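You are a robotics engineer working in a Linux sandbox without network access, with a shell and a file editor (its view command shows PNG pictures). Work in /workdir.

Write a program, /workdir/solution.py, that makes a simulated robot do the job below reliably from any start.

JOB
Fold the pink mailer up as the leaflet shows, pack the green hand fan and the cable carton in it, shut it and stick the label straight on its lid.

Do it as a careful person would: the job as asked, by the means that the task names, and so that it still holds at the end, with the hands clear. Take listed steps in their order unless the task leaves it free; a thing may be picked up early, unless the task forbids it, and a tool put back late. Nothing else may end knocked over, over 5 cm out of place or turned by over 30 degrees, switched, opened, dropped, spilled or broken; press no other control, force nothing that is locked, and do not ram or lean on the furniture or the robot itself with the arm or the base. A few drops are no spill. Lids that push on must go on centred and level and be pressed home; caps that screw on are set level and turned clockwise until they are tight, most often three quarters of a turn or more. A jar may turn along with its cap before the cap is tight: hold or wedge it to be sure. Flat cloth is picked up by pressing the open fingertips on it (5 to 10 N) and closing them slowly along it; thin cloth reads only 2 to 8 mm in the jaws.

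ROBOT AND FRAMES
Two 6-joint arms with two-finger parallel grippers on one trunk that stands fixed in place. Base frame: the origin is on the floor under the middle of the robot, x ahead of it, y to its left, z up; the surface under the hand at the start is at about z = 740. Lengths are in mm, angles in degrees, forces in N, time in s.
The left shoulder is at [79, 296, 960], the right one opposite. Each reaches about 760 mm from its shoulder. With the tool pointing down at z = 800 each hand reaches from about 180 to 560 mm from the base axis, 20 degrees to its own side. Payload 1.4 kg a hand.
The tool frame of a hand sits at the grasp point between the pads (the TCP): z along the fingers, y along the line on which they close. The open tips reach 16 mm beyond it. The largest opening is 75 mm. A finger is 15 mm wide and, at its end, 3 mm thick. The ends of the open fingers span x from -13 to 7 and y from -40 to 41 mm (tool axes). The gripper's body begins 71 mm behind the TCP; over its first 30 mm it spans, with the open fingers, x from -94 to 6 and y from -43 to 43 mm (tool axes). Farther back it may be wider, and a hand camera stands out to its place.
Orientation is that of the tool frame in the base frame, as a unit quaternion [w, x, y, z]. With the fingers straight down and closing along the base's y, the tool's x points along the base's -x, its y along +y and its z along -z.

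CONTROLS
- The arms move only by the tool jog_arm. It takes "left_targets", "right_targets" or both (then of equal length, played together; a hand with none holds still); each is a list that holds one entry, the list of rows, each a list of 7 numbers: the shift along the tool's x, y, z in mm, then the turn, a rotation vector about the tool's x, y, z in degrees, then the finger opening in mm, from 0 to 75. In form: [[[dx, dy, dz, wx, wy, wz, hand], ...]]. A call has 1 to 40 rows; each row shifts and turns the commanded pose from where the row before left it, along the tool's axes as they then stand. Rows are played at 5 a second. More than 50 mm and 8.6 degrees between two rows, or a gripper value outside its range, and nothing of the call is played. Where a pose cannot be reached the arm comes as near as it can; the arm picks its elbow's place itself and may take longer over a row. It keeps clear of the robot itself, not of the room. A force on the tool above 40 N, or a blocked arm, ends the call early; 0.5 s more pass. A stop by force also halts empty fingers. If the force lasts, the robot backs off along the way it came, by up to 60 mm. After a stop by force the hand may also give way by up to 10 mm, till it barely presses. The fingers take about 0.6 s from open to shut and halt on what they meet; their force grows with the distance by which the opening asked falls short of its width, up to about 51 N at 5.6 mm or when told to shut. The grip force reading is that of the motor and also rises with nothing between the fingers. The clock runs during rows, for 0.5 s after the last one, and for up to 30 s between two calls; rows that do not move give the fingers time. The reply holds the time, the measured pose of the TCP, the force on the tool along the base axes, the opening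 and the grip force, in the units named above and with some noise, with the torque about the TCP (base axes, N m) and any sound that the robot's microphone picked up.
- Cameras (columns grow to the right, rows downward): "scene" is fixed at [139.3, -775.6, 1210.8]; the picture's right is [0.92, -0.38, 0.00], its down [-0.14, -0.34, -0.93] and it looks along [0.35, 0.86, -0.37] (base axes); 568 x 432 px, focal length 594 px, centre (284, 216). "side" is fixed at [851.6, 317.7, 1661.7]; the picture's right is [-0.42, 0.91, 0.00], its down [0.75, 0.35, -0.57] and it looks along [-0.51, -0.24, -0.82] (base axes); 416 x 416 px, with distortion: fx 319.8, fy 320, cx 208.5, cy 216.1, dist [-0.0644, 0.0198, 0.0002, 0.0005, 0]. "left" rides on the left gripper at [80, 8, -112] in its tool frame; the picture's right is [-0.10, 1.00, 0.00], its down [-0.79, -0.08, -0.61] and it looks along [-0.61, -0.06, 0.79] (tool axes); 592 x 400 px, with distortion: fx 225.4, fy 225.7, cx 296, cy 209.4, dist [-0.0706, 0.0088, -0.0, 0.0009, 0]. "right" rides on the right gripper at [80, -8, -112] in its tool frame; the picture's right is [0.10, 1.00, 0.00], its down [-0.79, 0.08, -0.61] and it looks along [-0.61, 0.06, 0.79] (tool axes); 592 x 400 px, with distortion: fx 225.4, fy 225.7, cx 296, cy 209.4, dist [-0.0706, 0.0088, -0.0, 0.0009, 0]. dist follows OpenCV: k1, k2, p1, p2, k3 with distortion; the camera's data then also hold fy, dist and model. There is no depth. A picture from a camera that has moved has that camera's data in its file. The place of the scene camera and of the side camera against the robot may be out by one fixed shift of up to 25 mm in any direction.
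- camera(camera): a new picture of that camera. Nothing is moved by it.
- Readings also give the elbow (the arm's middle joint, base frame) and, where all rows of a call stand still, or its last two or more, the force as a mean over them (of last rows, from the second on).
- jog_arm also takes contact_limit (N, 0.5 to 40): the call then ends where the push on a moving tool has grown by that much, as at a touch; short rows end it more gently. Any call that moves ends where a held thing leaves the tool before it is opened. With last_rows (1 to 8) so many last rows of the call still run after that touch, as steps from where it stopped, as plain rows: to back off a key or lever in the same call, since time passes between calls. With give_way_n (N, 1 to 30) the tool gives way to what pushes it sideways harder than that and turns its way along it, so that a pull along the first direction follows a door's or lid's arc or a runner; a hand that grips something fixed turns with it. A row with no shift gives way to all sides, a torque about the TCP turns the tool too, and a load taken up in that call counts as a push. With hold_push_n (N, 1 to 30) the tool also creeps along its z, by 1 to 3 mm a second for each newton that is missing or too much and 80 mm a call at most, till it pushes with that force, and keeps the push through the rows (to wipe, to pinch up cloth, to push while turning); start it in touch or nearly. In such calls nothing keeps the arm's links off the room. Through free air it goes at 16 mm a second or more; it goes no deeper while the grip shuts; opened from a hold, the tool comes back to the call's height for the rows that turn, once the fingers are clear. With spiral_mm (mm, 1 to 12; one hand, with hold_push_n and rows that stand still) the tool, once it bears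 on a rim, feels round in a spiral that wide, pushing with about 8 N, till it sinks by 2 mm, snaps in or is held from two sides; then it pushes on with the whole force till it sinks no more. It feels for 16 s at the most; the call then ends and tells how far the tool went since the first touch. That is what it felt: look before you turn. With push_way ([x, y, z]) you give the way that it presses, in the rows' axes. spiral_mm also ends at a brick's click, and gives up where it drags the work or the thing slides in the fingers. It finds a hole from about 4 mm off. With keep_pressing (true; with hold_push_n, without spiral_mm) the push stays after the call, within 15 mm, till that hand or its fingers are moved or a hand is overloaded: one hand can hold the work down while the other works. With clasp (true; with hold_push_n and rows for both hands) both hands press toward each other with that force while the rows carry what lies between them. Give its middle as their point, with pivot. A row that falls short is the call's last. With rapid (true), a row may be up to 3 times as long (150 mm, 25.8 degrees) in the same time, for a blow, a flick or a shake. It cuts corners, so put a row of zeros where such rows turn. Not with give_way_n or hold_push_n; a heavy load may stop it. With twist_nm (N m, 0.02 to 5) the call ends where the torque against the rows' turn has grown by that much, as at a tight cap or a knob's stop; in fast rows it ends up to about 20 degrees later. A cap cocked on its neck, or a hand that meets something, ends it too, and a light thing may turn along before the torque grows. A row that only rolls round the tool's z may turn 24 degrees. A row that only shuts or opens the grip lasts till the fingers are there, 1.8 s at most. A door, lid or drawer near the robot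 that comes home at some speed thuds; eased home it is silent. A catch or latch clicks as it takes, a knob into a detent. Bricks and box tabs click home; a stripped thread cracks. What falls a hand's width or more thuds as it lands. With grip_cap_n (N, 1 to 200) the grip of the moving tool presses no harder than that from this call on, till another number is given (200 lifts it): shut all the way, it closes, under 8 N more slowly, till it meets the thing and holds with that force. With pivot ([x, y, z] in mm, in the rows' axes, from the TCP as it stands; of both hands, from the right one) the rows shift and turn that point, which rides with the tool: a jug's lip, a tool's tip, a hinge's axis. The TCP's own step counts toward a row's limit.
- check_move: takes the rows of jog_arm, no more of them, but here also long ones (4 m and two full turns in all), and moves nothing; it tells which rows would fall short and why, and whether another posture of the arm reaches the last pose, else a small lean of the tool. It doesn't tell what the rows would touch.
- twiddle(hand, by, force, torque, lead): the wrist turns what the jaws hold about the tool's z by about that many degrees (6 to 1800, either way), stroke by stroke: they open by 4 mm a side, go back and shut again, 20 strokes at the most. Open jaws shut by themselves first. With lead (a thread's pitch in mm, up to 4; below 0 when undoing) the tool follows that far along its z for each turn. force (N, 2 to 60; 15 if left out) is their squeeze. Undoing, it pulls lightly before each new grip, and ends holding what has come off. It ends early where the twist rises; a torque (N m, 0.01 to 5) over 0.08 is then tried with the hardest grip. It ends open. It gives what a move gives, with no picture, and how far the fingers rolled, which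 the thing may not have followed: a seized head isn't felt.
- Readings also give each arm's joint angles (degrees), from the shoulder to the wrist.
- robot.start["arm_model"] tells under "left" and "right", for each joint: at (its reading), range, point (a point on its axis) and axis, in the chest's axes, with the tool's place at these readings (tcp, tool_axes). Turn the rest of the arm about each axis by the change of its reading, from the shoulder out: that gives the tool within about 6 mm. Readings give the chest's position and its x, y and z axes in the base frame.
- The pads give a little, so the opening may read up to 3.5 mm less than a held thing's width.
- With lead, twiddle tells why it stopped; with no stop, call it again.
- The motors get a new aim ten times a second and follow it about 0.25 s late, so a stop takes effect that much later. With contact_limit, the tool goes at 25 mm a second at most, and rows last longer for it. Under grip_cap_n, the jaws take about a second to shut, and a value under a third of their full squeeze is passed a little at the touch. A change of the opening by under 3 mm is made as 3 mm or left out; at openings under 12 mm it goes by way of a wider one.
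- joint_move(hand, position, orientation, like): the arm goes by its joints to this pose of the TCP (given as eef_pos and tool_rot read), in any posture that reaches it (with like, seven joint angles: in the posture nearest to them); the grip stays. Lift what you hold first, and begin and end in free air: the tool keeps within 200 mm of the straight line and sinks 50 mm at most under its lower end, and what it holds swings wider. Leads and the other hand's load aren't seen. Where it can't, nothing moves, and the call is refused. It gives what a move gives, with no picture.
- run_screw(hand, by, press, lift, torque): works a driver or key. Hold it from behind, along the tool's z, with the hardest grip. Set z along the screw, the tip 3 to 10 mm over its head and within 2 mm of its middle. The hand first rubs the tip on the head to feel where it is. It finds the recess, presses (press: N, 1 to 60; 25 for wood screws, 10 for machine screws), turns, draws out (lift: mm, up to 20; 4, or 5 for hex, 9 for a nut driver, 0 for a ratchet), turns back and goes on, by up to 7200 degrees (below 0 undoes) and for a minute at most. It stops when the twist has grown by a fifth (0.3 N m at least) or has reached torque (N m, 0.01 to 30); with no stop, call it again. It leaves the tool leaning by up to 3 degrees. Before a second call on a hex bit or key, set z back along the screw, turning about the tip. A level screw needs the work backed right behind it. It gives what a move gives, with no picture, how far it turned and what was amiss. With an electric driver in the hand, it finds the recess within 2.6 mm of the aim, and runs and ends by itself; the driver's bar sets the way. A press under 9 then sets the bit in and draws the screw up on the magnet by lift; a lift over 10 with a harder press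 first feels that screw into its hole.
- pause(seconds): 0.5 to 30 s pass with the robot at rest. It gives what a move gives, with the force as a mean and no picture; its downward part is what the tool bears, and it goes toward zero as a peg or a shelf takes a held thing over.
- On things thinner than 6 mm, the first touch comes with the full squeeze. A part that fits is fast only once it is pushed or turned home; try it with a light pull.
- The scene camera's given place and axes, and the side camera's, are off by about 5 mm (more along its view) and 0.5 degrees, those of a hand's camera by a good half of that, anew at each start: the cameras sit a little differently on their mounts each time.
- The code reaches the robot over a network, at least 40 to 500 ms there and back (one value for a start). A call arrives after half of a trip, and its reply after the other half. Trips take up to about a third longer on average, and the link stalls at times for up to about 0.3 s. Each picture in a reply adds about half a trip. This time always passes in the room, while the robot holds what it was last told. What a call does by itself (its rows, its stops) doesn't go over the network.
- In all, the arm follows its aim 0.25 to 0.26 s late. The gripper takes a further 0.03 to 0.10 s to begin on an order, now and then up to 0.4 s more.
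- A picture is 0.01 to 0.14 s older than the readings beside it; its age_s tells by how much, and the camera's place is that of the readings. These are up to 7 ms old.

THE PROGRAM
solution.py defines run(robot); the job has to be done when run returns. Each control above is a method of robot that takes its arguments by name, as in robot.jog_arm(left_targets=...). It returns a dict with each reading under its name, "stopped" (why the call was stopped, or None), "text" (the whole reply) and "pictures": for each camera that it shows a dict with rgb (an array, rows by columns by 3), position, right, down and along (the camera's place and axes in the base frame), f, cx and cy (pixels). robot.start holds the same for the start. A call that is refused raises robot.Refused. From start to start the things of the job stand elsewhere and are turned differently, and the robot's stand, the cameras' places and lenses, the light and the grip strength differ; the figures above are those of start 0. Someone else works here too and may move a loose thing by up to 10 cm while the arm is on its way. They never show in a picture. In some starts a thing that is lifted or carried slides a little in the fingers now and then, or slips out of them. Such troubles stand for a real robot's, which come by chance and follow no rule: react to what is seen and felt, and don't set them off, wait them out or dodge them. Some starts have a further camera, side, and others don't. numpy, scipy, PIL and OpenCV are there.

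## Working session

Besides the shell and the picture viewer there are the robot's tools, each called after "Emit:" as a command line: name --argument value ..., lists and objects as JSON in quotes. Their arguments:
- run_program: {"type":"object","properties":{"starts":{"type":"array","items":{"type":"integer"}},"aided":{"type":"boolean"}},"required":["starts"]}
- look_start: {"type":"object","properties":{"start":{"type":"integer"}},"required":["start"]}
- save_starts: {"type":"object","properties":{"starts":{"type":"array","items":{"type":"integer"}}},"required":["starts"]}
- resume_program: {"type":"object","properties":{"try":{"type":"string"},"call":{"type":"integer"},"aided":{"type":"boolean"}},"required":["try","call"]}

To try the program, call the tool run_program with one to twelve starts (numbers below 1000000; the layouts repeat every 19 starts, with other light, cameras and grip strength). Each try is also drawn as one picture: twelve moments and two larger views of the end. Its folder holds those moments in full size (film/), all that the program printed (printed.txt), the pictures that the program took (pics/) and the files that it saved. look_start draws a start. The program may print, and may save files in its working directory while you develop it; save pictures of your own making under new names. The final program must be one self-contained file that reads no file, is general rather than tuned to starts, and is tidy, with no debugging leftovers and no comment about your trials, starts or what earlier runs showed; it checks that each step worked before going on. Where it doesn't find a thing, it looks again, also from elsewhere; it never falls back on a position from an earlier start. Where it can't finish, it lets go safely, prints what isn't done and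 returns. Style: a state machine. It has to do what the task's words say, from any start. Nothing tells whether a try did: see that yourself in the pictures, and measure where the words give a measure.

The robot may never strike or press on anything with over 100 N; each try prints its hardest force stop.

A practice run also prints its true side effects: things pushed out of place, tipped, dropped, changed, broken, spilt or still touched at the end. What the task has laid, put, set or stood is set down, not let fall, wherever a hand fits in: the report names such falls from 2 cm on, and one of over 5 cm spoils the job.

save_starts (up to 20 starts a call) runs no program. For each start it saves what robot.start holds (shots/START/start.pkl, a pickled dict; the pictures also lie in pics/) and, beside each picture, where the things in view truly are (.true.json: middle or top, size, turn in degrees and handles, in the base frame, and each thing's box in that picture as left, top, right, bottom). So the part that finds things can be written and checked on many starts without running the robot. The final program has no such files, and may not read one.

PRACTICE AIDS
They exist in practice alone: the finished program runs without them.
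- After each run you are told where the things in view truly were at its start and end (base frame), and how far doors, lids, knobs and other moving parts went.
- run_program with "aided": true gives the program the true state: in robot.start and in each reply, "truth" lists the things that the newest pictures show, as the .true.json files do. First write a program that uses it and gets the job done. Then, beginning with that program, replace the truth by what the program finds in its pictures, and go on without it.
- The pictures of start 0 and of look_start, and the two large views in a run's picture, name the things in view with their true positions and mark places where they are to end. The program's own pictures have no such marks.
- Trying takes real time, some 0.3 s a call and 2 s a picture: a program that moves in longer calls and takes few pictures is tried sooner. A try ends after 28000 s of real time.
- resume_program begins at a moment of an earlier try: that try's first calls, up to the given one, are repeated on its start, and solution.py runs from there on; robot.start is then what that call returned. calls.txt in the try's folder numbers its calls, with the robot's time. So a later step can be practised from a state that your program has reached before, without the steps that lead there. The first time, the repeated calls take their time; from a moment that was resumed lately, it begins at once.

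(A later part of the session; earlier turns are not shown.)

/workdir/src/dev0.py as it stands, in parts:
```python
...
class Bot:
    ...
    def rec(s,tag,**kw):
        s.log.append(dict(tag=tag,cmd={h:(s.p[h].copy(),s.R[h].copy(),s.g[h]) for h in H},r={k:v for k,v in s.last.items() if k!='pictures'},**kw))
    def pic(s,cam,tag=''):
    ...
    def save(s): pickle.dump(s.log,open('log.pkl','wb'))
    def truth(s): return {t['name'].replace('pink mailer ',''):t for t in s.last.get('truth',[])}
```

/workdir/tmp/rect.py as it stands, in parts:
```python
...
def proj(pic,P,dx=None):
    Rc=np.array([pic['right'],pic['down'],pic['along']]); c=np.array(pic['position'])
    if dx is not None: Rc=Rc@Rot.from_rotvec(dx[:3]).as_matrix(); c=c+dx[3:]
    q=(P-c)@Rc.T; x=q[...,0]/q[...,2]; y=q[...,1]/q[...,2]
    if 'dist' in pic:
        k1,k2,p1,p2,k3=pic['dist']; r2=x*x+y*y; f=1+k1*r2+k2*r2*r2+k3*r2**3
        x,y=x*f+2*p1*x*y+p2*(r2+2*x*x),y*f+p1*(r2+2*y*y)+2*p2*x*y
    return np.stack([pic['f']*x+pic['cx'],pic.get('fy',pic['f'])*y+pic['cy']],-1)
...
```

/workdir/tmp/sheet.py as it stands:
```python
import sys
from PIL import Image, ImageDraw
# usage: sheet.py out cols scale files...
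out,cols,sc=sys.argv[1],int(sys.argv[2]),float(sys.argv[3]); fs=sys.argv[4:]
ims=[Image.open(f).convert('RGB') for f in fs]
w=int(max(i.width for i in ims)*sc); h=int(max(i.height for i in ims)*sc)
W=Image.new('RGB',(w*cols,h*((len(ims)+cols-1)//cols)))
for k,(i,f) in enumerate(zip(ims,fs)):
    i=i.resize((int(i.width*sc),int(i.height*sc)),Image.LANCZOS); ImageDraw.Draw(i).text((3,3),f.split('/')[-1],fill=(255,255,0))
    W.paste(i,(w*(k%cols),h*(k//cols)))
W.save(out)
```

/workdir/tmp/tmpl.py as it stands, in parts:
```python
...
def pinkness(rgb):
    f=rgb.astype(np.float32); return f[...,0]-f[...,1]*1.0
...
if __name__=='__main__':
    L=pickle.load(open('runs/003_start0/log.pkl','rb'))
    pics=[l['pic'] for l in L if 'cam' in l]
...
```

View /workdir/tmp/a.png

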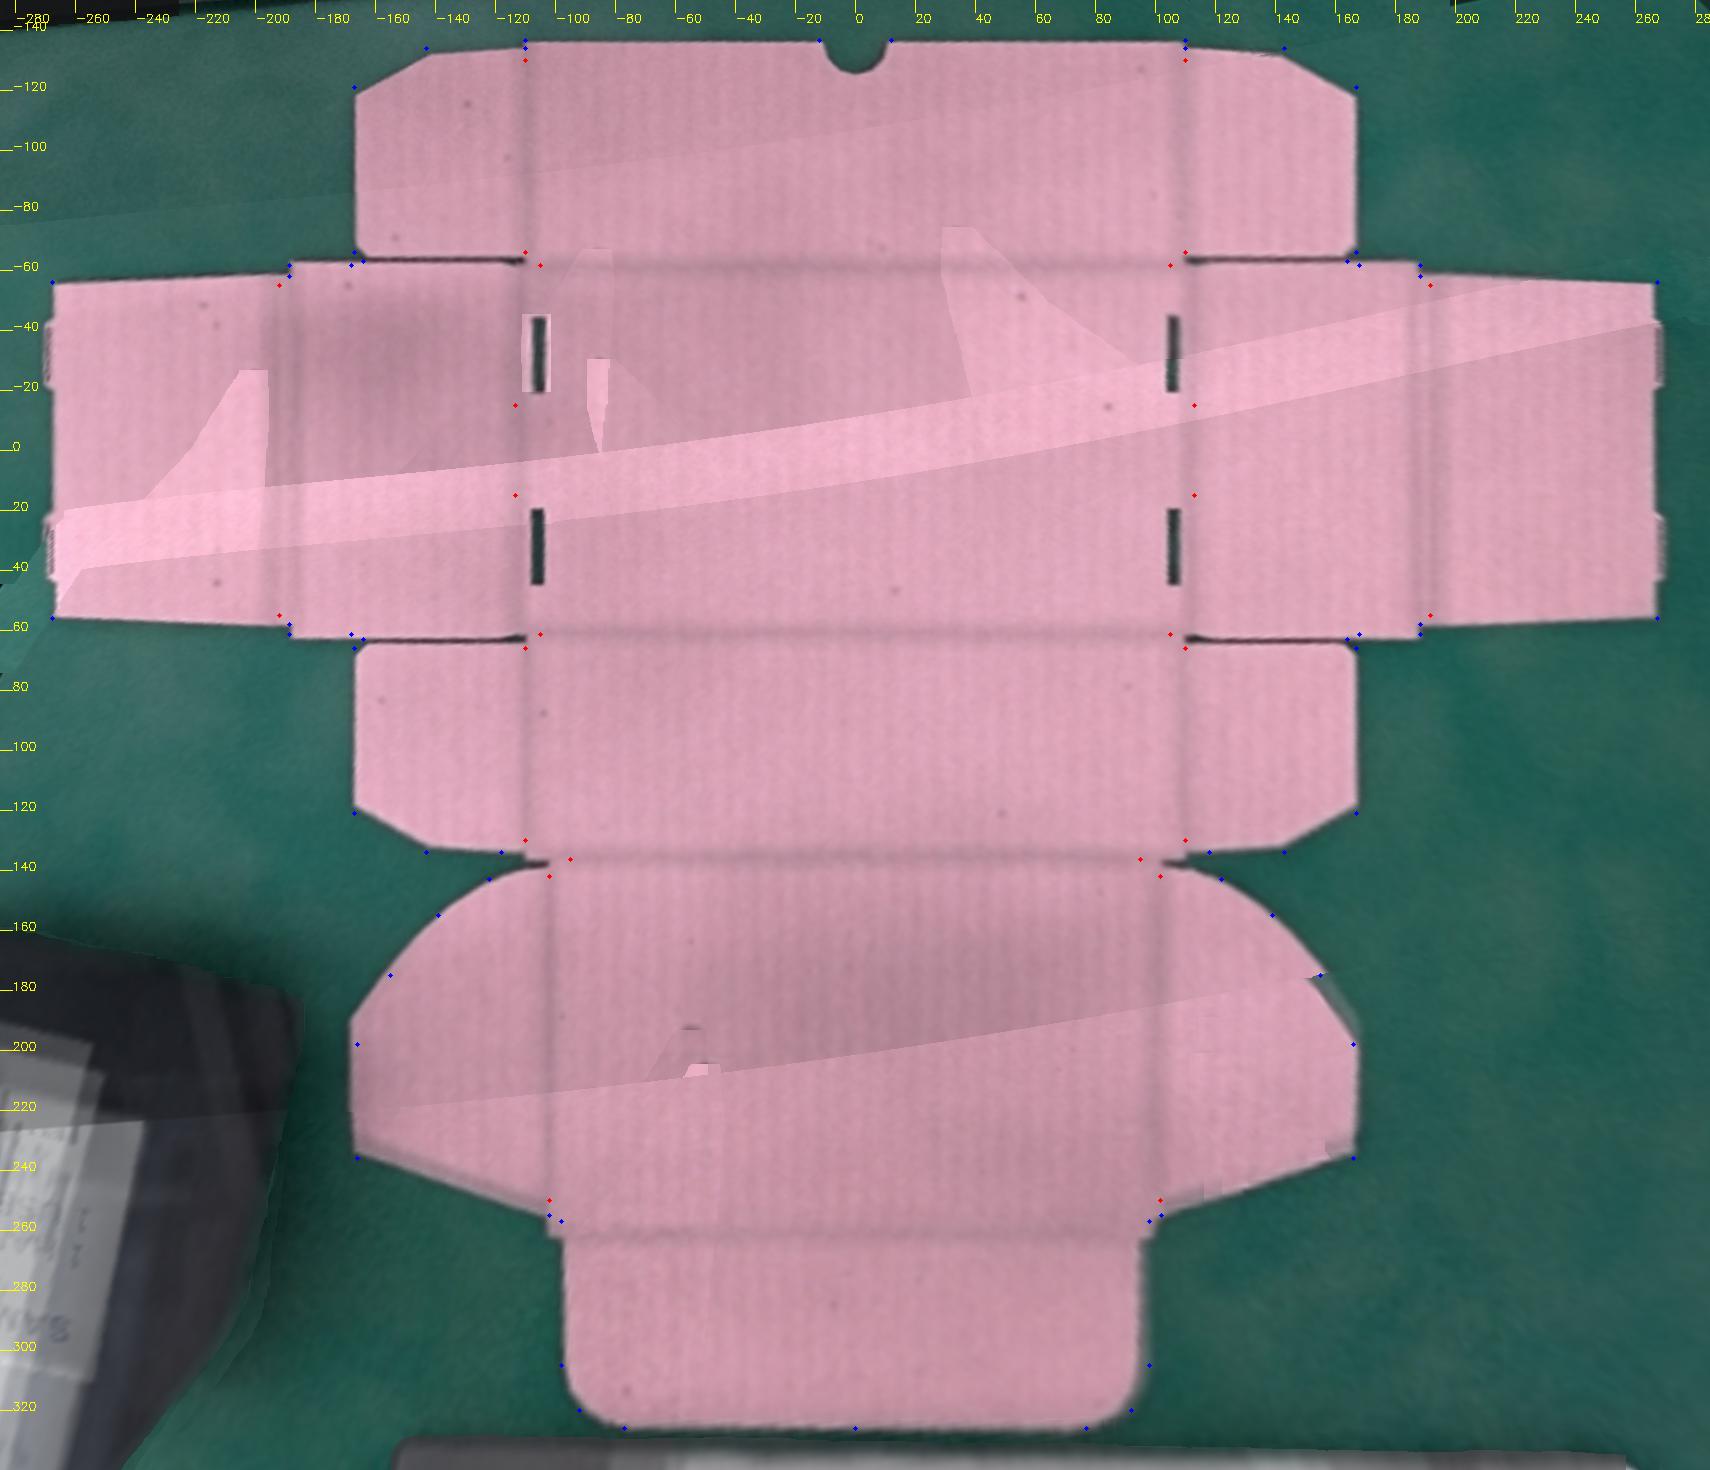

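```bash
cd /workdir; cat > tmp/ba.py <<'E'
import pickle,numpy as np,cv2,json,glob,sys
sys.path.insert(0,'tmp')
import tmpl
from tmpl import *
for f in glob.glob('shots/*/pics/*.true.json'):
    for t in json.load(open(f))['things']:
        if 'tuck' in t['name']:
            m=[x for x in json.load(open(f))['things'] if x['name']=='pink mailer lid']
            if m: print(np.linalg.norm(np.subtract(t['pivot'],m[0]['pivot'])),np.linalg.norm(np.subtract(t['centre'],t['pivot'])),np.linalg.norm(np.subtract(t['handles'][0],t['pivot'])))
L=pickle.load(open('runs/003_start0/log.pkl','rb'))
for l in L:
    if 'cam' in l:
        T={t['name']:t for t in l['truth']}
        if 'pink mailer tuck flap' in T: print(T['pink mailer tuck flap'],T['pink mailer lid']['pivot']);break
half=[(-136.5,12),(-136.5,110),None,(-134,112),(-132,143),(-119,167),(-66,167),None,(-62.5,168),(-62.5,188.5),None,(-58.5,190),(-56,267),(-44,267),None,(-19,267),(19,267),None,(44,267),(56,267),(58.5,190),None,(62.5,188.5),(62.5,168),None,(66,167),(119,167),(132,143),(134,118),None,(143,122),(155,139),(175,156),(192,168),(234,168),(255,102),None,(263,97),(305,97),(320,92),(326,77),(326,0)]
def run(half):
    P=[];N=[];E=[];TT=[]
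    for s in (1,-1):
        for e,(a,b) in enumerate(zip(half,half[1:])):
            if a is None or b is None: continue
            a=np.array(a,float);b=np.array(b,float);L=np.linalg.norm(b-a)
            n=np.array([-(b-a)[1],(b-a)[0]])/L
            for t in np.linspace(3/L,1-3/L,max(1,int(L/5))): P.append((a+t*(b-a))*[1,s]);N.append(n*[1,s]);E.append(e);TT.append(t)
    P2,N2,E,TT=map(np.array,(P,N,E,TT)); obs=[]
    for st in range(19):
        S0=pickle.load(open(f'shots/{st}/start.pkl','rb'))
        m=[t for f in glob.glob(f'shots/{st}/pics/*.true.json') for t in json.load(open(f))['things'] if t['name']=='pink mailer'][0]
        for cam,pic in S0['pictures'].items():
            if cam in('left','right'): continue
            c=m['centre'];Rm=Rot.from_euler('z',m['yaw']+90,degrees=True).as_matrix()
            W=lambda p,z=743: np.c_[p,np.zeros(len(p))]@Rm.T+[c[0],c[1],z]
            pk=pinkness(pic['rgb']); dx=np.zeros(6)
            for rad in (14,10,8,5,4,3,3):
                u=proj(pic,W(P2),dx); n=proj(pic,W(P2+N2),dx)-u; t=proj(pic,W(P2+N2[:,::-1]*[1,-1]),dx)-u
                nn=t[:,::-1]*[1,-1]; nn/=np.linalg.norm(nn,axis=1)[:,None]; nn*=np.sign((nn*n).sum(1))[:,None]
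                ts=np.arange(-rad-2,rad+2.1,.25); q=u[:,None]+ts[None,:,None]*nn[:,None]
                v=map_coordinates(pk,[q[...,1],q[...,0]],order=1,cval=np.nan)
                g=v[:,:-8]-v[:,8:]; g=np.nan_to_num(g); k=g.argmax(1); I=np.arange(len(k))
                kk=np.clip(k[:,None]+np.arange(-4,5),0,g.shape[1]-1); w=np.maximum(g[I[:,None],kk]-.5*g[I,k][:,None],0)+1e-9
                off=(ts[4:-4][kk]*w).sum(1)/w.sum(1)
                ok=(g[I,k]>25)&(v[I,np.minimum(k+12,v.shape[1]-1)]<-12)&(v[I,np.maximum(k-4,0)]>20)
                tgt=u+off[:,None]*nn
                def res(d): return np.r_[((proj(pic,W(P2[ok]),d)-tgt[ok])*nn[ok]).sum(1),d[:3]*100,d[3:]/12]
                S=least_squares(res,dx,loss='cauchy',f_scale=rad/4,x_scale=[.01]*3+[3]*3); dx=S.x
            sc=(n*nn).sum(1)
            if np.median(np.abs(S.fun))<.6: obs.append(np.c_[E[ok],TT[ok],-S.fun[:-6]/sc[ok],sc[ok]])
    o=np.concatenate(obs); print(len(obs))
    for e in np.unique(E):
        x=o[(o[:,0]==e)&(o[:,3]>.35)]
        if len(x)>10: print(half[e],half[e+1],len(x),np.median(x[x[:,1]<=.5,2]).round(1),np.median(x[x[:,1]>=.5,2]).round(1))
run(half)
E
python3 tmp/ba.py 2>&1 | grep -v Warn
```

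```text
119.81652640600127 33.83784863137726 59.90826320300064
119.81652640600127 33.83784863137726 59.90826320300064
119.81652640600127 33.83784863137726 59.90826320300064
119.81652640600127 33.83784863137726 59.90826320300064
{'name': 'pink mailer tuck flap', 'centre': [616.0, -73.0, 741.0], 'handles': [[642.0, -75.0, 741.0]], 'moves': 'turns', 'axis': [-0.09, -1.0, 0.0], 'pivot': [582.0, -70.0, 741.0], 'now': -0.0, 'shut_open': [90.0, 0.0]} [463.0, -59.0, 741.0]
38
(-136.5, 12) (-136.5, 110) 550 -0.1 -0.0
(-134, 112) (-132, 143) 150 0.5 0.0
(-132, 143) (-119, 167) 112 -0.5 -0.6
(-119, 167) (-66, 167) 85 0.1 0.1
(-62.5, 168) (-62.5, 188.5) 115 0.8 0.6
(-58.5, 190) (-56, 267) 477 0.7 0.2
(-56, 267) (-44, 267) 28 -0.2 -0.1
(-19, 267) (19, 267) 105 0.0 -0.2
(44, 267) (56, 267) 27 -0.0 -0.0
(56, 267) (58.5, 190) 449 0.9 1.3
(62.5, 188.5) (62.5, 168) 112 1.1 1.3
(66, 167) (119, 167) 84 -0.0 0.0
(119, 167) (132, 143) 99 -0.0 -0.0
(132, 143) (134, 118) 136 0.8 0.7
(143, 122) (155, 139) 88 -0.1 0.0
(155, 139) (175, 156) 74 0.7 1.1
(175, 156) (192, 168) 37 1.2 0.8
(192, 168) (234, 168) 34 -0.2 -0.7
(234, 168) (255, 102) 251 -5.9 -4.9
(263, 97) (305, 97) 31 0.7 0.7
(305, 97) (320, 92) 26 0.4 -0.6
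(320, 92) (326, 77) 61 -0.7 -0.2
(326, 77) (326, 0) 396 -0.1 -0.0
```

```bash
cd /workdir
cat > src/kin.py <<'E'
import numpy as np, cv2, pickle, time
from scipy.spatial.transform import Rotation as Rot
from scipy.optimize import least_squares
from scipy.ndimage import map_coordinates
np.set_printoptions(suppress=True, precision=1, linewidth=200)
H=('left','right')
SIDE={'left':1,'right':-1}
DOWN=np.diag([-1.,1,-1])
LIM=np.array([[-148,173],[-88,118],[2,175],[-88,88],[2,178],[-118,118]],float)
def q2R(q): return Rot.from_quat([q[1],q[2],q[3],q[0]]).as_matrix()
def rot(ax,deg):
    if isinstance(ax,str):
        c,s=np.cos(np.radians(deg)),np.sin(np.radians(deg))
        return np.array({'x':[[1,0,0],[0,c,-s],[0,s,c]],'y':[[c,0,s],[0,1,0],[-s,0,c]],'z':[[c,-s,0],[s,c,0],[0,0,1]]}[ax],float)
    ax=np.asarray(ax,float); return cv2.Rodrigues(ax/np.linalg.norm(ax)*np.radians(deg))[0]
def rv(R): return np.degrees(Rot.from_matrix(R).as_rotvec())
def vr(v): return cv2.Rodrigues(np.radians(np.asarray(v,float)))[0]
def T4(R=np.eye(3),p=(0,0,0)):
    T=np.eye(4); T[:3,:3]=R; T[:3,3]=p; return T
def inv(T): return T4(T[:3,:3].T,-T[:3,:3].T@T[:3,3])
def app(T,P): return np.asarray(P,float)@T[:3,:3].T+T[:3,3]
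WRIST=np.array([44.1,0,165.8])
def chain(h,q):
    s=-SIDE[h]; out=[]
    R=rot('z',s*q[0]); p=np.array([60,-300*s,960.]); out.append((p,s*R[:,2],R))
    p=p+R@[20.1,0,0]; R=R@rot('y',q[1]); out.append((p,R[:,1],R))
    p=p+R@[0,0,264]; R=R@rot('y',q[2]); out.append((p,R[:,1],R))
    p=p+R@[-60,0,244.9]; R=R@rot('y',q[3]); out.append((p,R[:,1],R))
    p=p+R@[0,0,74.4]; R=R@rot('x',s*(q[4]-90)); out.append((p,s*R[:,0],R))
    R=R@rot('z',s*q[5]); out.append((p,s*R[:,2],R))
    return out,T4(R,p+R@WRIST)
def fk(h,q): return chain(h,q)[1]
def ik(h,T):
    s=-SIDE[h]; R=T[:3,:3]; W=T[:3,3]-R@WRIST-[60,-300*s,960]
    az=np.degrees(np.arctan2(W[1],W[0])); M=rot('z',-az)@R
    phi=np.arctan2(M[0,2],M[2,2])%(2*np.pi); yaw=np.degrees(np.arcsin(np.clip(-M[1,2],-1,1))); roll=np.degrees(np.arctan2(M[1,0],M[1,1]))
    r=np.hypot(W[0],W[1])-20.1-74.4*np.sin(phi); z=W[2]-74.4*np.cos(phi)
    L=np.hypot(60,244.9); c=(r*r+z*z-264**2-L*L)/(2*264*L)
    e=np.arccos(np.clip(c,-1,1)); q1=np.degrees(np.arctan2(r,z)-np.arctan2(L*np.sin(e),264+L*np.cos(e))); q2=np.degrees(e+np.arctan2(60,244.9))
    if c>1: q2-=(c-1)*500
    return np.array([s*az,q1,q2,np.degrees(phi)-q1-q2,90+s*yaw,s*roll])
def margin(q): return min((q-LIM[:,0]).min(),(LIM[:,1]-q).min(),q[2]-22)
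def joints(r,h): return np.delete(np.array(r[h+'_joint angles'],float),2)
def readT(r,h): return T4(q2R(r[h+'_tool_rot']),r[h+'_eef_pos'])
def lerpT(A,B,t): return T4(A[:3,:3]@vr(t*rv(A[:3,:3].T@B[:3,:3])),A[:3,3]+t*(B[:3,3]-A[:3,3]))
def camT(pic):
    U,_,V=np.linalg.svd(np.array([pic['right'],pic['down'],pic['along']]).T); return T4(U@V,pic['position'])
def project(pic,Q):
    z=np.maximum(Q[...,2],1e-3); x=np.clip(Q[...,0]/z,-2.2,2.2); y=np.clip(Q[...,1]/z,-2.2,2.2)
    if 'dist' in pic:
        k1,k2,p1,p2,k3=pic['dist']; r2=x*x+y*y; f=1+k1*r2+k2*r2*r2+k3*r2**3
        x,y=x*f+2*p1*x*y+p2*(r2+2*x*x),y*f+p1*(r2+2*y*y)+2*p2*x*y
    return np.stack([pic['f']*x+pic['cx'],pic.get('fy',pic['f'])*y+pic['cy']],-1)
E
cat > src/devbot.py <<'E'
class Bot:
    def __init__(s,robot):
        s.r=robot; s.last=robot.start; s.log=[]
        s.T={h:readT(robot.start,h) for h in H}
        s.g={h:min(75.,max(0,robot.start[h+'_width'])) for h in H}
    def line(s,h,wps,speed=35,turn=8):
        out=[]; T,g=s.T[h],s.g[h]
        for w in wps:
            T1,g1=w if isinstance(w,tuple) else (w,g)
            if T1 is None: T1=T
            n=int(max(1,np.ceil(np.linalg.norm(T1[:3,3]-T[:3,3])/speed),np.ceil(np.linalg.norm(rv(T[:3,:3].T@T1[:3,:3]))/turn)))
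            out+=[(lerpT(T,T1,(i+1)/n),g1) for i in range(n)]; T,g=T1,g1
        return out
    def arc(s,h,T1,g=None,speed=40,turn=8):
        q0,q1=ik(h,s.T[h]),ik(h,T1); g=s.g[h] if g is None else g
        for n in range(1,200):
            Ts=[fk(h,q0+(q1-q0)*i/n) for i in range(n+1)]
            if all(np.linalg.norm(a[:3,3]-b[:3,3])<speed and np.linalg.norm(rv(a[:3,:3].T@b[:3,:3]))<turn for a,b in zip(Ts,Ts[1:])): return [(T,g) for T in Ts[1:]]
    def play(s,paths,tag='',quiet=False,**kw):
        n=max(map(len,paths.values()))
        for i in range(0,n,40):
            rows={}
            for h,path in paths.items():
                path=path+[path[-1]]*(n-len(path)); rows[h]=[]
                for T,g in path[i:i+40]:
                    if margin(ik(h,T))<0: print('  LIMIT',tag,h,ik(h,T))
                    D=inv(s.T[h])@T; rows[h].append([*map(float,D[:3,3]),*map(float,rv(D[:3,:3])),float(g)]); s.T[h]=T; s.g[h]=g
            s.last=s.r.jog_arm(**{h+'_targets':[rows[h]] for h in rows},**kw)
            s.rec(tag)
            ex=[x for x in s.last['text'].split('\n') if ': ' in x and not x.startswith(('left_','right_','time','chest','left joints','right joints')) or ': ' not in x]
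            if s.last['stopped'] or ex: print('  STOP',s.last['stopped'],ex)
            if s.last['stopped']: break
        if not quiet:
            for h in paths:
                M=readT(s.last,h); print('%5.1f'%s.last['time_s'],tag,h[0],'err',M[:3,3]-s.T[h][:3,3],'rot',rv(M[:3,:3]@s.T[h][:3,:3].T),'F',np.array(s.last[h+'_ft_force']),'w',s.last[h+'_width'])
        return s.last
    def go(s,left=None,right=None,speed=35,turn=8,**kw):
        return s.play({h:s.line(h,w,speed,turn) for h,w in (('left',left),('right',right)) if w},**kw)
    def rec(s,tag,**kw):
        s.log.append(dict(tag=tag,cmd={h:(s.T[h].copy(),s.g[h]) for h in H},r={k:v for k,v in s.last.items() if k!='pictures'},**kw))
    def pic(s,cam,tag=''):
        r=s.r.camera(camera=cam); s.rec(tag,cam=cam,pic=r['pictures'][cam],truth=r.get('truth')); return r['pictures'][cam]
    def save(s): pickle.dump(s.log,open('log.pkl','wb'))
    def truth(s): return {t['name'].replace('pink mailer ',''):t for t in s.last.get('truth',[])}
E
cat > src/e2.py <<'E'
def run(robot):
    b=Bot(robot); rng=np.random.default_rng(1)
    m=b.truth()['pink mailer']; c=np.array(m['centre'])
    try:
        park={h:T4(DOWN,[280,440*SIDE[h],980]) for h in H}
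        b.play({h:b.arc(h,park[h],75) for h in H})
        for h in H:
            s=SIDE[h]; Ts=[]
            while len(Ts)<26:
                p=c+[rng.uniform(-80,170),s*rng.uniform(-120,260),rng.uniform(70,200)]
                R=rot([*rng.normal(size=2),0],rng.uniform(0,50))@rot('z',rng.uniform(-150,150))@DOWN
                T=T4(R,p); q=ik(h,T)
                if margin(q)<6: continue
                pts=app(T,[[80,0,-112],[-94,40,-71],[-94,-40,-71],[-44,0,-166],[-44,0,-240]])
                if pts[:,0].min()<210 or pts[:,0].max()>620 or pts[:,2].min()<860 or (pts[:,1]*s).min()<-230 or (p[1]<-250 and p[2]<870): continue
                C=app(T,[80,0,-112]); d=R@[-.45,0,.89]
                if d[2]>-.6: continue
                hit=C+d*(743-C[2])/d[2]-c
                if np.linalg.norm(hit[:2]-[40,0])>120: continue
                Ts.append((T,q))
            q=ik(h,b.T[h])
            while Ts:
                T,q=Ts.pop(int(np.argmin([np.abs(x[1]-q).sum() for x in Ts])))
                path=b.arc(h,T,75); b.play({h:path+path[-1:]*2},tag='cal',quiet=True); b.pic(h,'cal')
            for g in (50,25,0):
                b.go(**{h:[(None,g)]*4},quiet=True); b.pic(h,'fing')
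            b.play({h:b.arc(h,park[h],75)})
    finally: b.save()
E
cat src/kin.py src/devbot.py src/e2.py > solution.py
```

```text
(no output)
```

Emit:
run_program --starts '[1,2]' --aided true

```text
start 1: the program ran to its end; ended at 138 s after 119 calls; force stops 0; side effects: none; picture: runs/004_start1/film.png
truly, at the start (base frame, mm): pink mailer middle [367.0, -78.0, 741.0], turned -92.0 degrees; green hand fan middle [505.0, 377.0, 761.0], turned -164.0 degrees; pink mailer inside top [371.0, -78.0, 743.0], turned -92.0 degrees; cable carton middle [360.0, 300.0, 749.0], turned 2.0 degrees; label middle [452.0, -356.0, 815.0], turned -101.0 degrees; pink mailer left wall top middle [374.0, 114.0, 741.0], turned to 0.0 degrees (shut 90.0, open 0.0); pink mailer left inner wall middle [376.0, 154.0, 741.0], turned to 0.0 degrees (shut 90.0, open 0.0); pink mailer left front ear middle [274.0, 63.0, 741.0], turned to -0.0 degrees (shut 90.0, open 0.0); pink mailer left outer wall middle [372.0, 73.0, 741.0], turned to 0.0 degrees (shut 90.0, open 0.0); pink mailer front wall middle [268.0, -74.0, 741.0], turned to 0.0 degrees (shut 90.0, open 0.0); pink mailer right front ear middle [264.0, -212.0, 741.0], turned to -0.0 degrees (shut 90.0, open 0.0); pink mailer right outer wall middle [361.0, -229.0, 741.0], turned to -0.0 degrees (shut 90.0, open 0.0); pink mailer right wall top middle [359.0, -270.0, 741.0], turned to 0.0 degrees (shut 90.0, open 0.0); pink mailer left back ear middle [470.0, 56.0, 741.0], turned to 0.0 degrees (shut 90.0, open 0.0); pink mailer back wall middle [466.0, -82.0, 741.0], turned to -0.0 degrees (shut 90.0, open 0.0); pink mailer right back ear middle [459.0, -219.0, 741.0], turned to 0.0 degrees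 (shut 90.0, open 0.0)
truly, at the end (base frame, mm): pink mailer middle [367.0, -78.0, 741.0], turned -92.0 degrees; green hand fan middle [505.0, 377.0, 761.0], turned -164.0 degrees; pink mailer inside top [371.0, -78.0, 743.0], turned -92.0 degrees; cable carton middle [360.0, 300.0, 749.0], turned 2.0 degrees; label middle [452.0, -356.0, 815.0], turned -101.0 degrees; pink mailer right inner wall middle [358.0, -310.0, 741.0], turned to 0.0 degrees (shut 90.0, open 0.0); label feeder middle [484.0, -362.0, 777.0], turned -101.0 degrees; pink mailer right wall top middle [359.0, -270.0, 741.0], turned to 0.0 degrees (shut 90.0, open 0.0); pink mailer right outer wall middle [361.0, -229.0, 741.0], turned to -0.0 degrees (shut 90.0, open 0.0); pink mailer right front ear middle [264.0, -212.0, 741.0], turned to -0.0 degrees (shut 90.0, open 0.0); pink mailer right back ear middle [459.0, -219.0, 741.0], turned to 0.0 degrees (shut 90.0, open 0.0); pink mailer left inner wall middle [376.0, 154.0, 741.0], turned to 0.0 degrees (shut 90.0, open 0.0); pink mailer left wall top middle [374.0, 114.0, 741.0], turned to 0.0 degrees (shut 90.0, open 0.0); pink mailer right lid wing middle [558.0, -216.0, 741.0], turned to 0.0 degrees (shut 90.0, open 0.0); pink mailer front wall middle [268.0, -74.0, 741.0], turned to 0.0 degrees (shut 90.0, open 0.0); pink mailer left front ear middle [274.0, 63.0, 741.0], turned to -0.0 degrees (shut 90.0, open 0.0)
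truly, parts that move: pink mailer left wall top turns from 90 (shut) to 0 (open) degrees: 0 at the start, 0 to 0 on the way, 0 at the end; pink mailer left inner wall turns from 90 (shut) to 0 (open) degrees: 0 at the start, 0 to 0 on the way, 0 at the end; pink mailer left front ear turns from 90 (shut) to 0 (open) degrees: -0 at the start, -0 to -0 on the way, -0 at the end; pink mailer left outer wall turns from 90 (shut) to 0 (open) degrees: 0 at the start, 0 to 0 on the way, 0 at the end; pink mailer front wall turns from 90 (shut) to 0 (open) degrees: 0 at the start, 0 to 0 on the way, 0 at the end; pink mailer right front ear turns from 90 (shut) to 0 (open) degrees: -0 at the start, -0 to -0 on the way, -0 at the end; pink mailer right outer wall turns from 90 (shut) to 0 (open) degrees: -0 at the start, -0 to -0 on the way, -0 at the end; pink mailer right wall top turns from 90 (shut) to 0 (open) degrees: 0 at the start, 0 to 0 on the way, 0 at the end
  2.4  l err [ 1.1  2.8 -3. ] rot [0.5 0.1 0.3] F [-0.2  0.3 -0.6] w 74.9
  2.4  r err [ 0.3 -0.8  0.1] rot [-0.5  0.5 -0.2] F [ 2.1 -0.4  1.7] w 74.9
 69.8  l err [ 1.   2.1 -2.4] rot [ 0.   0.3 -0.1] F [-0.3  0.3 -0.5] w 74.9
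138.3  r err [-0.1  1.7 -0.4] rot [-0.2 -0.1  0.5] F [-3.1  1.6 -2.1] w 74.9

start 2: the program ran to its end; ended at 174 s after 119 calls; force stops 0; side effects: none; picture: runs/004_start2/film.png
truly, at the start (base frame, mm): pink mailer middle [318.0, -10.0, 741.0], turned -92.0 degrees; green hand fan middle [248.0, 391.0, 761.0], turned -166.0 degrees; pink mailer inside top [322.0, -10.0, 743.0], turned -92.0 degrees; cable carton middle [532.0, 304.0, 749.0], turned -173.0 degrees; label middle [503.0, -377.0, 815.0], turned -97.0 degrees; pink mailer left inner wall middle [325.0, 222.0, 741.0], turned to 0.0 degrees (shut 90.0, open 0.0); pink mailer left wall top middle [324.0, 182.0, 741.0], turned to 0.0 degrees (shut 90.0, open 0.0); pink mailer left outer wall middle [322.0, 141.0, 741.0], turned to 0.0 degrees (shut 90.0, open 0.0); pink mailer left back ear middle [420.0, 125.0, 741.0], turned to 0.0 degrees (shut 90.0, open 0.0); pink mailer right front ear middle [216.0, -144.0, 741.0], turned to -0.0 degrees (shut 90.0, open 0.0); pink mailer right outer wall middle [313.0, -160.0, 741.0], turned to -0.0 degrees (shut 90.0, open 0.0); pink mailer left front ear middle [224.0, 131.0, 741.0], turned to -0.0 degrees (shut 90.0, open 0.0); pink mailer front wall middle [219.0, -7.0, 741.0], turned to 0.0 degrees (shut 90.0, open 0.0); pink mailer right wall top middle [312.0, -201.0, 741.0], turned to 0.0 degrees (shut 90.0, open 0.0); pink mailer right back ear middle [412.0, -150.0, 741.0], turned to 0.0 degrees (shut 90.0, open 0.0); pink mailer right inner wall middle [311.0, -242.0, 741.0], turned to 0.0 degrees (shut 90.0, open 0.0)
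truly, at the end (base frame, mm): pink mailer middle [318.0, -10.0, 741.0], turned -92.0 degrees; green hand fan middle [248.0, 391.0, 761.0], turned -166.0 degrees; pink mailer inside top [322.0, -10.0, 743.0], turned -92.0 degrees; cable carton middle [532.0, 304.0, 749.0], turned -173.0 degrees; label middle [503.0, -377.0, 815.0], turned -97.0 degrees; pink mailer right inner wall middle [311.0, -242.0, 741.0], turned to 0.0 degrees (shut 90.0, open 0.0); pink mailer left inner wall middle [325.0, 222.0, 741.0], turned to 0.0 degrees (shut 90.0, open 0.0); label feeder middle [536.0, -382.0, 777.0], turned -97.0 degrees; pink mailer right wall top middle [312.0, -201.0, 741.0], turned to 0.0 degrees (shut 90.0, open 0.0); pink mailer left wall top middle [324.0, 182.0, 741.0], turned to 0.0 degrees (shut 90.0, open 0.0); pink mailer right outer wall middle [313.0, -160.0, 741.0], turned to -0.0 degrees (shut 90.0, open 0.0); pink mailer right front ear middle [216.0, -144.0, 741.0], turned to -0.0 degrees (shut 90.0, open 0.0); pink mailer left outer wall middle [322.0, 141.0, 741.0], turned to 0.0 degrees (shut 90.0, open 0.0); pink mailer right back ear middle [412.0, -150.0, 741.0], turned to 0.0 degrees (shut 90.0, open 0.0); pink mailer left front ear middle [224.0, 131.0, 741.0], turned to -0.0 degrees (shut 90.0, open 0.0); pink mailer left back ear middle [420.0, 125.0, 741.0], turned to 0.0 degrees (shut 90.0, open 0.0)
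truly, parts that move: pink mailer left inner wall turns from 90 (shut) to 0 (open) degrees: 0 at the start, 0 to 0 on the way, 0 at the end; pink mailer left wall top turns from 90 (shut) to 0 (open) degrees: 0 at the start, 0 to 0 on the way, 0 at the end; pink mailer left outer wall turns from 90 (shut) to 0 (open) degrees: 0 at the start, 0 to 0 on the way, 0 at the end; pink mailer left back ear turns from 90 (shut) to 0 (open) degrees: 0 at the start, 0 to 0 on the way, 0 at the end; pink mailer right front ear turns from 90 (shut) to 0 (open) degrees: -0 at the start, -0 to -0 on the way, -0 at the end; pink mailer right outer wall turns from 90 (shut) to 0 (open) degrees: -0 at the start, -0 to -0 on the way, -0 at the end; pink mailer left front ear turns from 90 (shut) to 0 (open) degrees: -0 at the start, -0 to -0 on the way, -0 at the end; pink mailer front wall turns from 90 (shut) to 0 (open) degrees: 0 at the start, 0 to 0 on the way, 0 at the end
  2.9  l err [ 0.1  1.  -2. ] rot [0.5 0.3 0. ] F [ 0.5  0.1 -0.1] w 75.0
  2.9  r err [-2.  -2.2 -1.6] rot [-0.3 -0.  -0. ] F [ 2.7 -0.7  0.9] w 75.0
 89.8  l err [-0.6  1.8 -0.8] rot [ 0.2  0.3 -0.5] F [ 1.   0.  -0.2] w 74.6
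173.7  r err [ 0.8 -0.9 -2.1] rot [-0.   0.2  0.2] F [ 1.4 -0.8 -0.7] w 75.0
```

```bash
cd /workdir; ls runs
```

```text
002_start0
003_start0
004_start1
004_start2
```

```bash
cd /workdir; cat > src/flat.py <<'E'
HALF=[(-136.5,12),(-136.5,110),None,(-134.3,112),(-132,143),(-118.5,167),(-66,167),None,(-63.2,168),(-63.2,188.5),None,(-59.3,190),(-56.4,267),(-44,267),None,(-19,267),(19,267),None,(44,267),(56.4,267),(59.3,190),None,(63.2,188.5),(63.2,168),None,(66,167),(118.5,167),(132,143),(134.3,118),None,(143,122),(154.6,139.3),(174.3,156.7),(191,168),(228.5,168),(250,102),None,(263,97.6),(305,97.6),(319.6,91.7),(325.8,77),(325.8,0)]
def flat_samples():
    P=[];N=[];E=[]
    edges=[(a,b) for a,b in zip(HALF,HALF[1:]) if a and b]
    for s in (1,-1):
        for e,(a,b) in enumerate(edges):
            a=np.array(a,float);b=np.array(b,float);L=np.linalg.norm(b-a)
            n=np.array([-(b-a)[1],(b-a)[0]])/L
            for t in np.linspace(3/L,1-3/L,max(1,int(L/4))): P.append([*((a+t*(b-a))*[1,s]),3]);N.append([*(n*[1,s]),0]);E.append(e)
    return np.array(P),np.array(N),np.array(E)
FP,FN,FE=flat_samples()
def pinkness(rgb):
    f=rgb.astype(np.float32); return f[...,0]-f[...,1]
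def flat_edges(pic,CM,rad):
    """CM: mailer in camera"""
    pk=pinkness(pic['rgb'])
    Q=app(CM,FP); u=project(pic,Q); n=project(pic,app(CM,FP+FN))-u; t=project(pic,app(CM,FP+np.cross(FN,[0,0,1])))-u
    nn=t[:,::-1]*[1,-1]; nn/=np.linalg.norm(nn,axis=1)[:,None]+1e-9; nn*=np.sign((nn*n).sum(1))[:,None]
    ts=np.arange(-rad-2,rad+2.1,.25); q=u[:,None]+ts[None,:,None]*nn[:,None]
    v=map_coordinates(pk,[q[...,1],q[...,0]],order=1,cval=np.nan)
    g=np.nan_to_num(v[:,:-8]-v[:,8:]); k=g.argmax(1); I=np.arange(len(k))
    kk=np.clip(k[:,None]+np.arange(-5,6),0,g.shape[1]-1); w=np.maximum(g[I[:,None],kk]-.4*g[I,k][:,None],0)+1e-9
    off=(ts[4:-4][kk]*w).sum(1)/w.sum(1)
    ok=(g[I,k]>25)&(v[I,np.minimum(k+14,v.shape[1]-1)]<-10)&(v[I,np.maximum(k-4,0)]>20)&(Q[:,2]>20)
    return ok,u+off[:,None]*nn,nn,(n*nn).sum(1)
def flat_coarse(pic,CM):
    pk=pinkness(pic['rgb'])
    X,Y=np.meshgrid(np.arange(-220,400,2.),np.arange(-350,350,2.),indexing='ij')
    uv=project(pic,app(CM,np.stack([X,Y,X*0+3],-1))).astype(np.float32)
    r=cv2.remap(np.where(pk>20,1,np.where(pk<-15,-1,0)).astype(np.float32),uv[...,0],uv[...,1],cv2.INTER_LINEAR)
    r*=np.exp(-np.linalg.norm(np.stack([X,Y,X*0],-1)-inv(CM)[:3,3],axis=-1)/200).astype(np.float32)
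    poly=np.array([p for p in HALF if p]); poly=np.r_[poly,(poly*[1,-1])[::-1]]; best=None
    for a in (-6,-3,0,3,6):
        T=np.zeros((260,300),np.uint8); cv2.fillPoly(T,[np.int32(((poly@rot('z',a)[:2,:2].T)[:,::-1]+[300,160])/2)],1); T=T.astype(np.float32)*2-1
        m=cv2.matchTemplate(r,T,cv2.TM_CCORR); i,j=np.unravel_index(m.argmax(),m.shape)
        if best is None or m[i,j]>best[0]: best=(m[i,j],T4(rot('z',a),[2*i-60,2*j-50,0]))
    return CM@best[1]
def flat_fit(pic,CM,coarse=True):
    if coarse: CM=flat_coarse(pic,CM)
    D=lambda d:T4(vr(d[:3]),d[3:]); dx=np.zeros(6)
    for rad in (20,16,12,8,5,4,3,3):
        ok,tgt,nn,sc=flat_edges(pic,D(dx)@CM,rad)
        res=lambda d: np.r_[((project(pic,app(D(d)@CM,FP[ok]))-tgt[ok])*nn[ok]).sum(1),d[:3]/8,d[3:]/40]
        S=least_squares(res,dx,loss='cauchy',f_scale=rad/4,x_scale=[1]*3+[3]*3); dx=S.x
    return D(dx)@CM,ok,tgt,nn,np.median(np.abs(S.fun))
E
cat > tmp/cal1.py <<'E'
import sys
for f in ('kin','flat'): exec(open(f'src/{f}.py').read())
out={}
for run in sys.argv[1:]:
    L=pickle.load(open(f'runs/{run}/log.pkl','rb')); out[run]=[]
    m=L[0]['r']['truth'][0]; M=T4(rot('z',m['yaw']+90),[*m['centre'][:2],740])
    for l in L:
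        if l['tag']!='cal' or 'cam' not in l: continue
        h=l['cam']; pic=l['pic']; C=camT(pic); Tr=readT(l['r'],h)
        CM,ok,tgt,nn,e=flat_fit(pic,inv(C)@M)
        Ct=M@inv(CM); Tt=Ct@inv(C)@Tr
        out[run].append(dict(h=h,pic=pic,M=M,CM=CM,Tr=Tr,q=ik(h,Tr),qc=ik(h,l['cmd'][h][0]),ok=ok,tgt=tgt,nn=nn,e=e,Tt=Tt))
        print(h[0],ok.sum(),'%.2f'%e,'dp',Tt[:3,3]-Tr[:3,3],'dR',rv(Tt[:3,:3]@Tr[:3,:3].T),'q',ik(h,Tr).round(),'dq',ik(h,Tt)-ik(h,Tr))
pickle.dump(out,open('tmp/cal.pkl','wb'))
E
python3 tmp/cal1.py 004_start1 004_start2 > tmp/o.txt; head -14 tmp/o.txt;sed -n 27,40p tmp/o.txt;sed -n 53,60p tmp/o.txt;sed -n 80,88p tmp/o.txt
```

```text
l 282 0.18 dp [-1.5 -1.8  1. ] dR [ 1.4 -2.5 -0.9] q [ 49.  30.  87.  63.  89. -11.] dq [ 1.6 -0.5  0.6 -0.6  2.9  0.7]
l 302 0.14 dp [-1.1 -0.7  3.3] dR [ 1.9 -2.1 -0.7] q [ 41.  32.  90.  52.  85. -58.] dq [ 1.3 -0.6  0.5 -0.2  2.8  0.3]
l 295 0.10 dp [-1.  -1.3  3.9] dR [ 1.3 -2.3 -0.5] q [ 55.  26.  91.  55.  99. -60.] dq [ 1.3 -0.2  0.1 -0.   2.8  0.4]
l 294 0.17 dp [-1.8 -2.5  5.6] dR [ 1.5 -2.2 -0.5] q [ 53.  18. 104.  46. 105. -77.] dq [ 1.5 -0.1 -0.2  0.4  2.8  0.5]
l 251 0.11 dp [-3.   0.   3.8] dR [ 1.8 -1.8 -0.1] q [ 42.  35.  97.  23.  94. -66.] dq [ 1.2 -0.6  0.8 -0.3  2.8 -0.1]
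l 309 0.15 dp [-1.1  0.5  1.4] dR [ 1.8 -2.2 -0.1] q [ 41.  19. 116.  26.  77. -48.] dq [ 1.4 -0.7  0.7 -0.5  3.1  0.3]
l 312 0.11 dp [-0.5  1.5  3.1] dR [ 1.4 -2.1  0.4] q [ 48.   7. 133.  13.  89. -58.] dq [ 1.3 -0.6  0.5 -0.1  3.   0.3]
l 291 0.11 dp [ 0.6 -0.7  3.2] dR [ 1.4 -2.3 -0.7] q [ 49.  34.  75.  71.  90. -68.] dq [ 1.1 -0.3  0.3 -0.3  2.7  0.3]
l 189 0.09 dp [0.4 0.5 1. ] dR [ 1.6 -2.2 -0.9] q [ 44.  41.  79.  60.  77. -84.] dq [ 1.  -0.5  0.8 -0.7  2.7  0.1]
l 245 0.20 dp [-0.2 -1.6  3.3] dR [ 1.8 -1.8 -0.8] q [  43.   40.   78.   57.   92. -105.] dq [ 1.1 -0.1 -0.   0.   2.5  0.1]
l 235 0.22 dp [ 0.6 -0.3  3. ] dR [ 2.  -1.8 -0.7] q [  37.   33.   91.   51.   85. -110.] dq [ 1.  -0.3  0.1 -0.   2.7  0. ]
l 327 0.15 dp [-1.4  0.2  1.4] dR [ 2.3 -1.8 -1. ] q [ 27.  43.  74.  63.  72. -56.] dq [ 1.2 -1.   1.2 -0.9  2.9  0.2]
l 307 0.14 dp [-1.2 -1.2  0.8] dR [ 1.6 -2.3 -0.8] q [ 46.  40.  63.  76.  83. -36.] dq [ 1.3 -0.5  0.7 -0.6  2.8  0.4]
l 245 0.13 dp [-3.5 -2.8 -0.4] dR [ 2.  -2.3 -1. ] q [45. 54. 53. 72. 85.  0.] dq [ 1.7 -0.4  0.7 -0.5  3.1  0.6]
r 293 0.15 dp [ 2.8  8.  -3.8] dR [-0.4 -0.7  0.2] q [ 21.  21.  91.  69.  92. -19.] dq [ 1.3  0.8 -0.3 -1.   0.6  1.1]
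r 276 0.17 dp [ 2.5 10.1 -2.7] dR [-0.6 -0.8  0.4] q [ 21.  32.  74.  74.  90. -22.] dq [ 1.5  1.  -0.9 -0.5  0.9  1.2]
r 276 0.19 dp [ 6.7  4.4 -4.5] dR [-0.4 -0.9  0.2] q [26. 32. 72. 75. 94. 18.] dq [ 0.5  1.4 -1.2 -0.8  0.8  0.2]
r 167 0.16 dp [ 7.   3.8 -5.2] dR [-0.6 -0.9  0.2] q [ 34.  51.  67.  63. 101.  23.] dq [ 0.3  2.  -2.5  0.1  0.9  0.1]
r 133 0.10 dp [ 2.1  6.9 -6.4] dR [-0.7 -0.9  0.2] q [49. 50. 70. 62. 92. -7.] dq [ 0.8  2.1 -2.4  0.2  1.1  0.6]
r 217 0.15 dp [-1.5  9.1 -6.6] dR [-0.4 -0.9  0.4] q [ 48.  37.  81.  68. 101. -29.] dq [ 1.4  1.5 -0.7 -0.8  0.9  1.1]
r 234 0.18 dp [ 1.2  7.8 -1.9] dR [-0.7 -0.5  0.2] q [ 19.  35.  89.  56.  82. -38.] dq [ 1.3  0.7 -0.6 -0.4  0.9  1.1]
r 130 0.14 dp [ 1.   7.6 -3. ] dR [-0.5 -1.1  0.3] q [ 26.  32.  99.  62.  71. -44.] dq [ 1.4  0.4 -0.2 -1.3  0.6  1.3]
r 251 0.15 dp [ 3.7  8.5 -1.2] dR [-0.7 -0.9  0.4] q [  8.  46.  68.  74.  65. -36.] dq [ 1.3  0.4 -0.8 -0.8  0.7  1.1]
r 192 0.17 dp [-5.6  4.5 -0.9] dR [-0.7 -0.6  0.3] q [ 25.  62.  38.  78.  70. -76.] dq [ 1.  -2.1  4.2 -2.5  0.9  0.7]
r 199 0.19 dp [-7.9  1.8 -2.1] dR [-0.4 -1.1  0.1] q [ 37.  54.  54.  81.  77. -97.] dq [ 1.1 -2.6  5.2 -3.5  0.8  1.2]
r 236 0.20 dp [-8.4  1.8 -4.6] dR [-0.4 -0.7  0.1] q [ 40.  33.  75.  71.  96. -92.] dq [ 1.2 -1.3  3.3 -2.1  0.7  1.2]
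r 195 0.17 dp [-6.   4.5 -2.7] dR [-0.4 -0.7  0.4] q [  25.   34.   87.   74.   87. -104.] dq [ 1.3 -1.   2.2 -1.7  0.4  1.1]
r 248 0.25 dp [-6.6  3.  -5. ] dR [-0.6 -0.6  0.1] q [ 40.   8. 115.  45. 102. -92.] dq [ 1.6 -0.1  1.6 -1.3  1.1  1.4]
l 297 0.20 dp [ 6.7 11.8 -2.6] dR [ 5.7 -0.7 -2.2] q [ 44.  20.  94.  65.  83. -38.] dq [ 0.3  2.6 -2.3  3.3  4.6 -1.9]
l 246 0.20 dp [ 3.5 11.4 -2.8] dR [ 5.8 -0.6 -2.4] q [42. 33. 90. 56. 85. -2.] dq [ 0.6  2.5 -2.7  3.8  4.7 -1.6]
l 234 0.23 dp [ 4.4 13.  -4.9] dR [ 6.  -0.9 -2. ] q [49. 46. 67. 62. 88. -6.] dq [ 0.3  2.9 -3.3  4.4  4.5 -1.9]
l 284 0.20 dp [ 4.4  8.9 -1.9] dR [ 5.8 -0.8 -2.4] q [ 46.  35.  71.  74.  90. -18.] dq [ 0.8  2.9 -3.1  3.8  4.6 -1.4]
l 218 0.19 dp [ 9.7 10.4  2.5] dR [ 5.8 -1.6 -2.6] q [ 59.  49.  72.  66. 111. -10.] dq [-0.   2.4 -2.4  3.3  4.7 -2. ]
l 179 0.19 dp [ 4.2 11.9  0.2] dR [ 6.2 -0.3 -1.9] q [ 46.  47.  79.  46. 104. -28.] dq [ 0.2  2.4 -3.   4.1  4.3 -2.2]
l 160 0.19 dp [10.8 15.8 -3.9] dR [ 5.6 -1.7 -1.9] q [ 58.  45.  77.  56.  92. -64.] dq [-0.6  2.2 -1.7  3.2  4.4 -2.5]
l 246 0.17 dp [ 8.2 10.5 -3. ] dR [ 5.3 -1.4 -2.4] q [ 52.  37.  67.  78.  90. -70.] dq [ 0.1  2.4 -2.1  3.   4.5 -2. ]
r 278 0.16 dp [ -2.7 -10.    0.6] dR [-2.1  3.3 -3.1] q [ 33.  29.  78.  73.  91. -10.] dq [-1.4  2.3 -2.8  4.5 -0.   1.8]
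r 288 0.21 dp [ -0.4 -11.   -1. ] dR [-2.3  3.  -3.3] q [38. 31. 74. 75. 94. 30.] dq [-1.5  2.2 -2.5  4.2 -0.   1.8]
r 289 0.22 dp [  3.4 -14.4  -4.1] dR [-2.6  3.3 -3.2] q [43. 29. 77. 70. 93. 79.] dq [-2.   2.1 -2.3  4.4 -0.3  1.3]
r 280 0.19 dp [  6.4 -15.9  -3.8] dR [-3.2  3.  -3.2] q [48. 38. 73. 68. 87. 95.] dq [-2.   2.1 -2.6  4.8 -0.   1.1]
r 232 0.16 dp [  6.2 -11.8  -1.5] dR [-3.5  3.4 -3. ] q [42. 51. 66. 69. 73. 93.] dq [-1.6  3.  -4.9  6.3  0.2  1.5]
r 269 0.18 dp [  6.5 -17.   -3.5] dR [-2.8  2.4 -3.2] q [ 52.  60.  47.  75. 100.  93.] dq [-1.9  2.6 -4.   5.3 -0.1  1.4]
r 171 0.17 dp [  4.6 -18.6  -0.9] dR [-3.8  2.3 -3.3] q [56. 50. 62. 68. 86.  3.] dq [-2.   1.6 -1.8  4.5  0.3  1.3]
r 247 0.19 dp [ -1.8 -13.3   0.6] dR [-2.8  4.4 -3.1] q [ 32.  50.  56.  71.  69. -15.] dq [-1.5  3.2 -5.1  6.5  0.1  1.7]
r 232 0.17 dp [ 2.3 -7.2  5.4] dR [-3.1  3.9 -2.8] q [30. 53. 66. 77. 71. 18.] dq [-1.2  3.4 -5.8  6.7  0.3  1.9]
```

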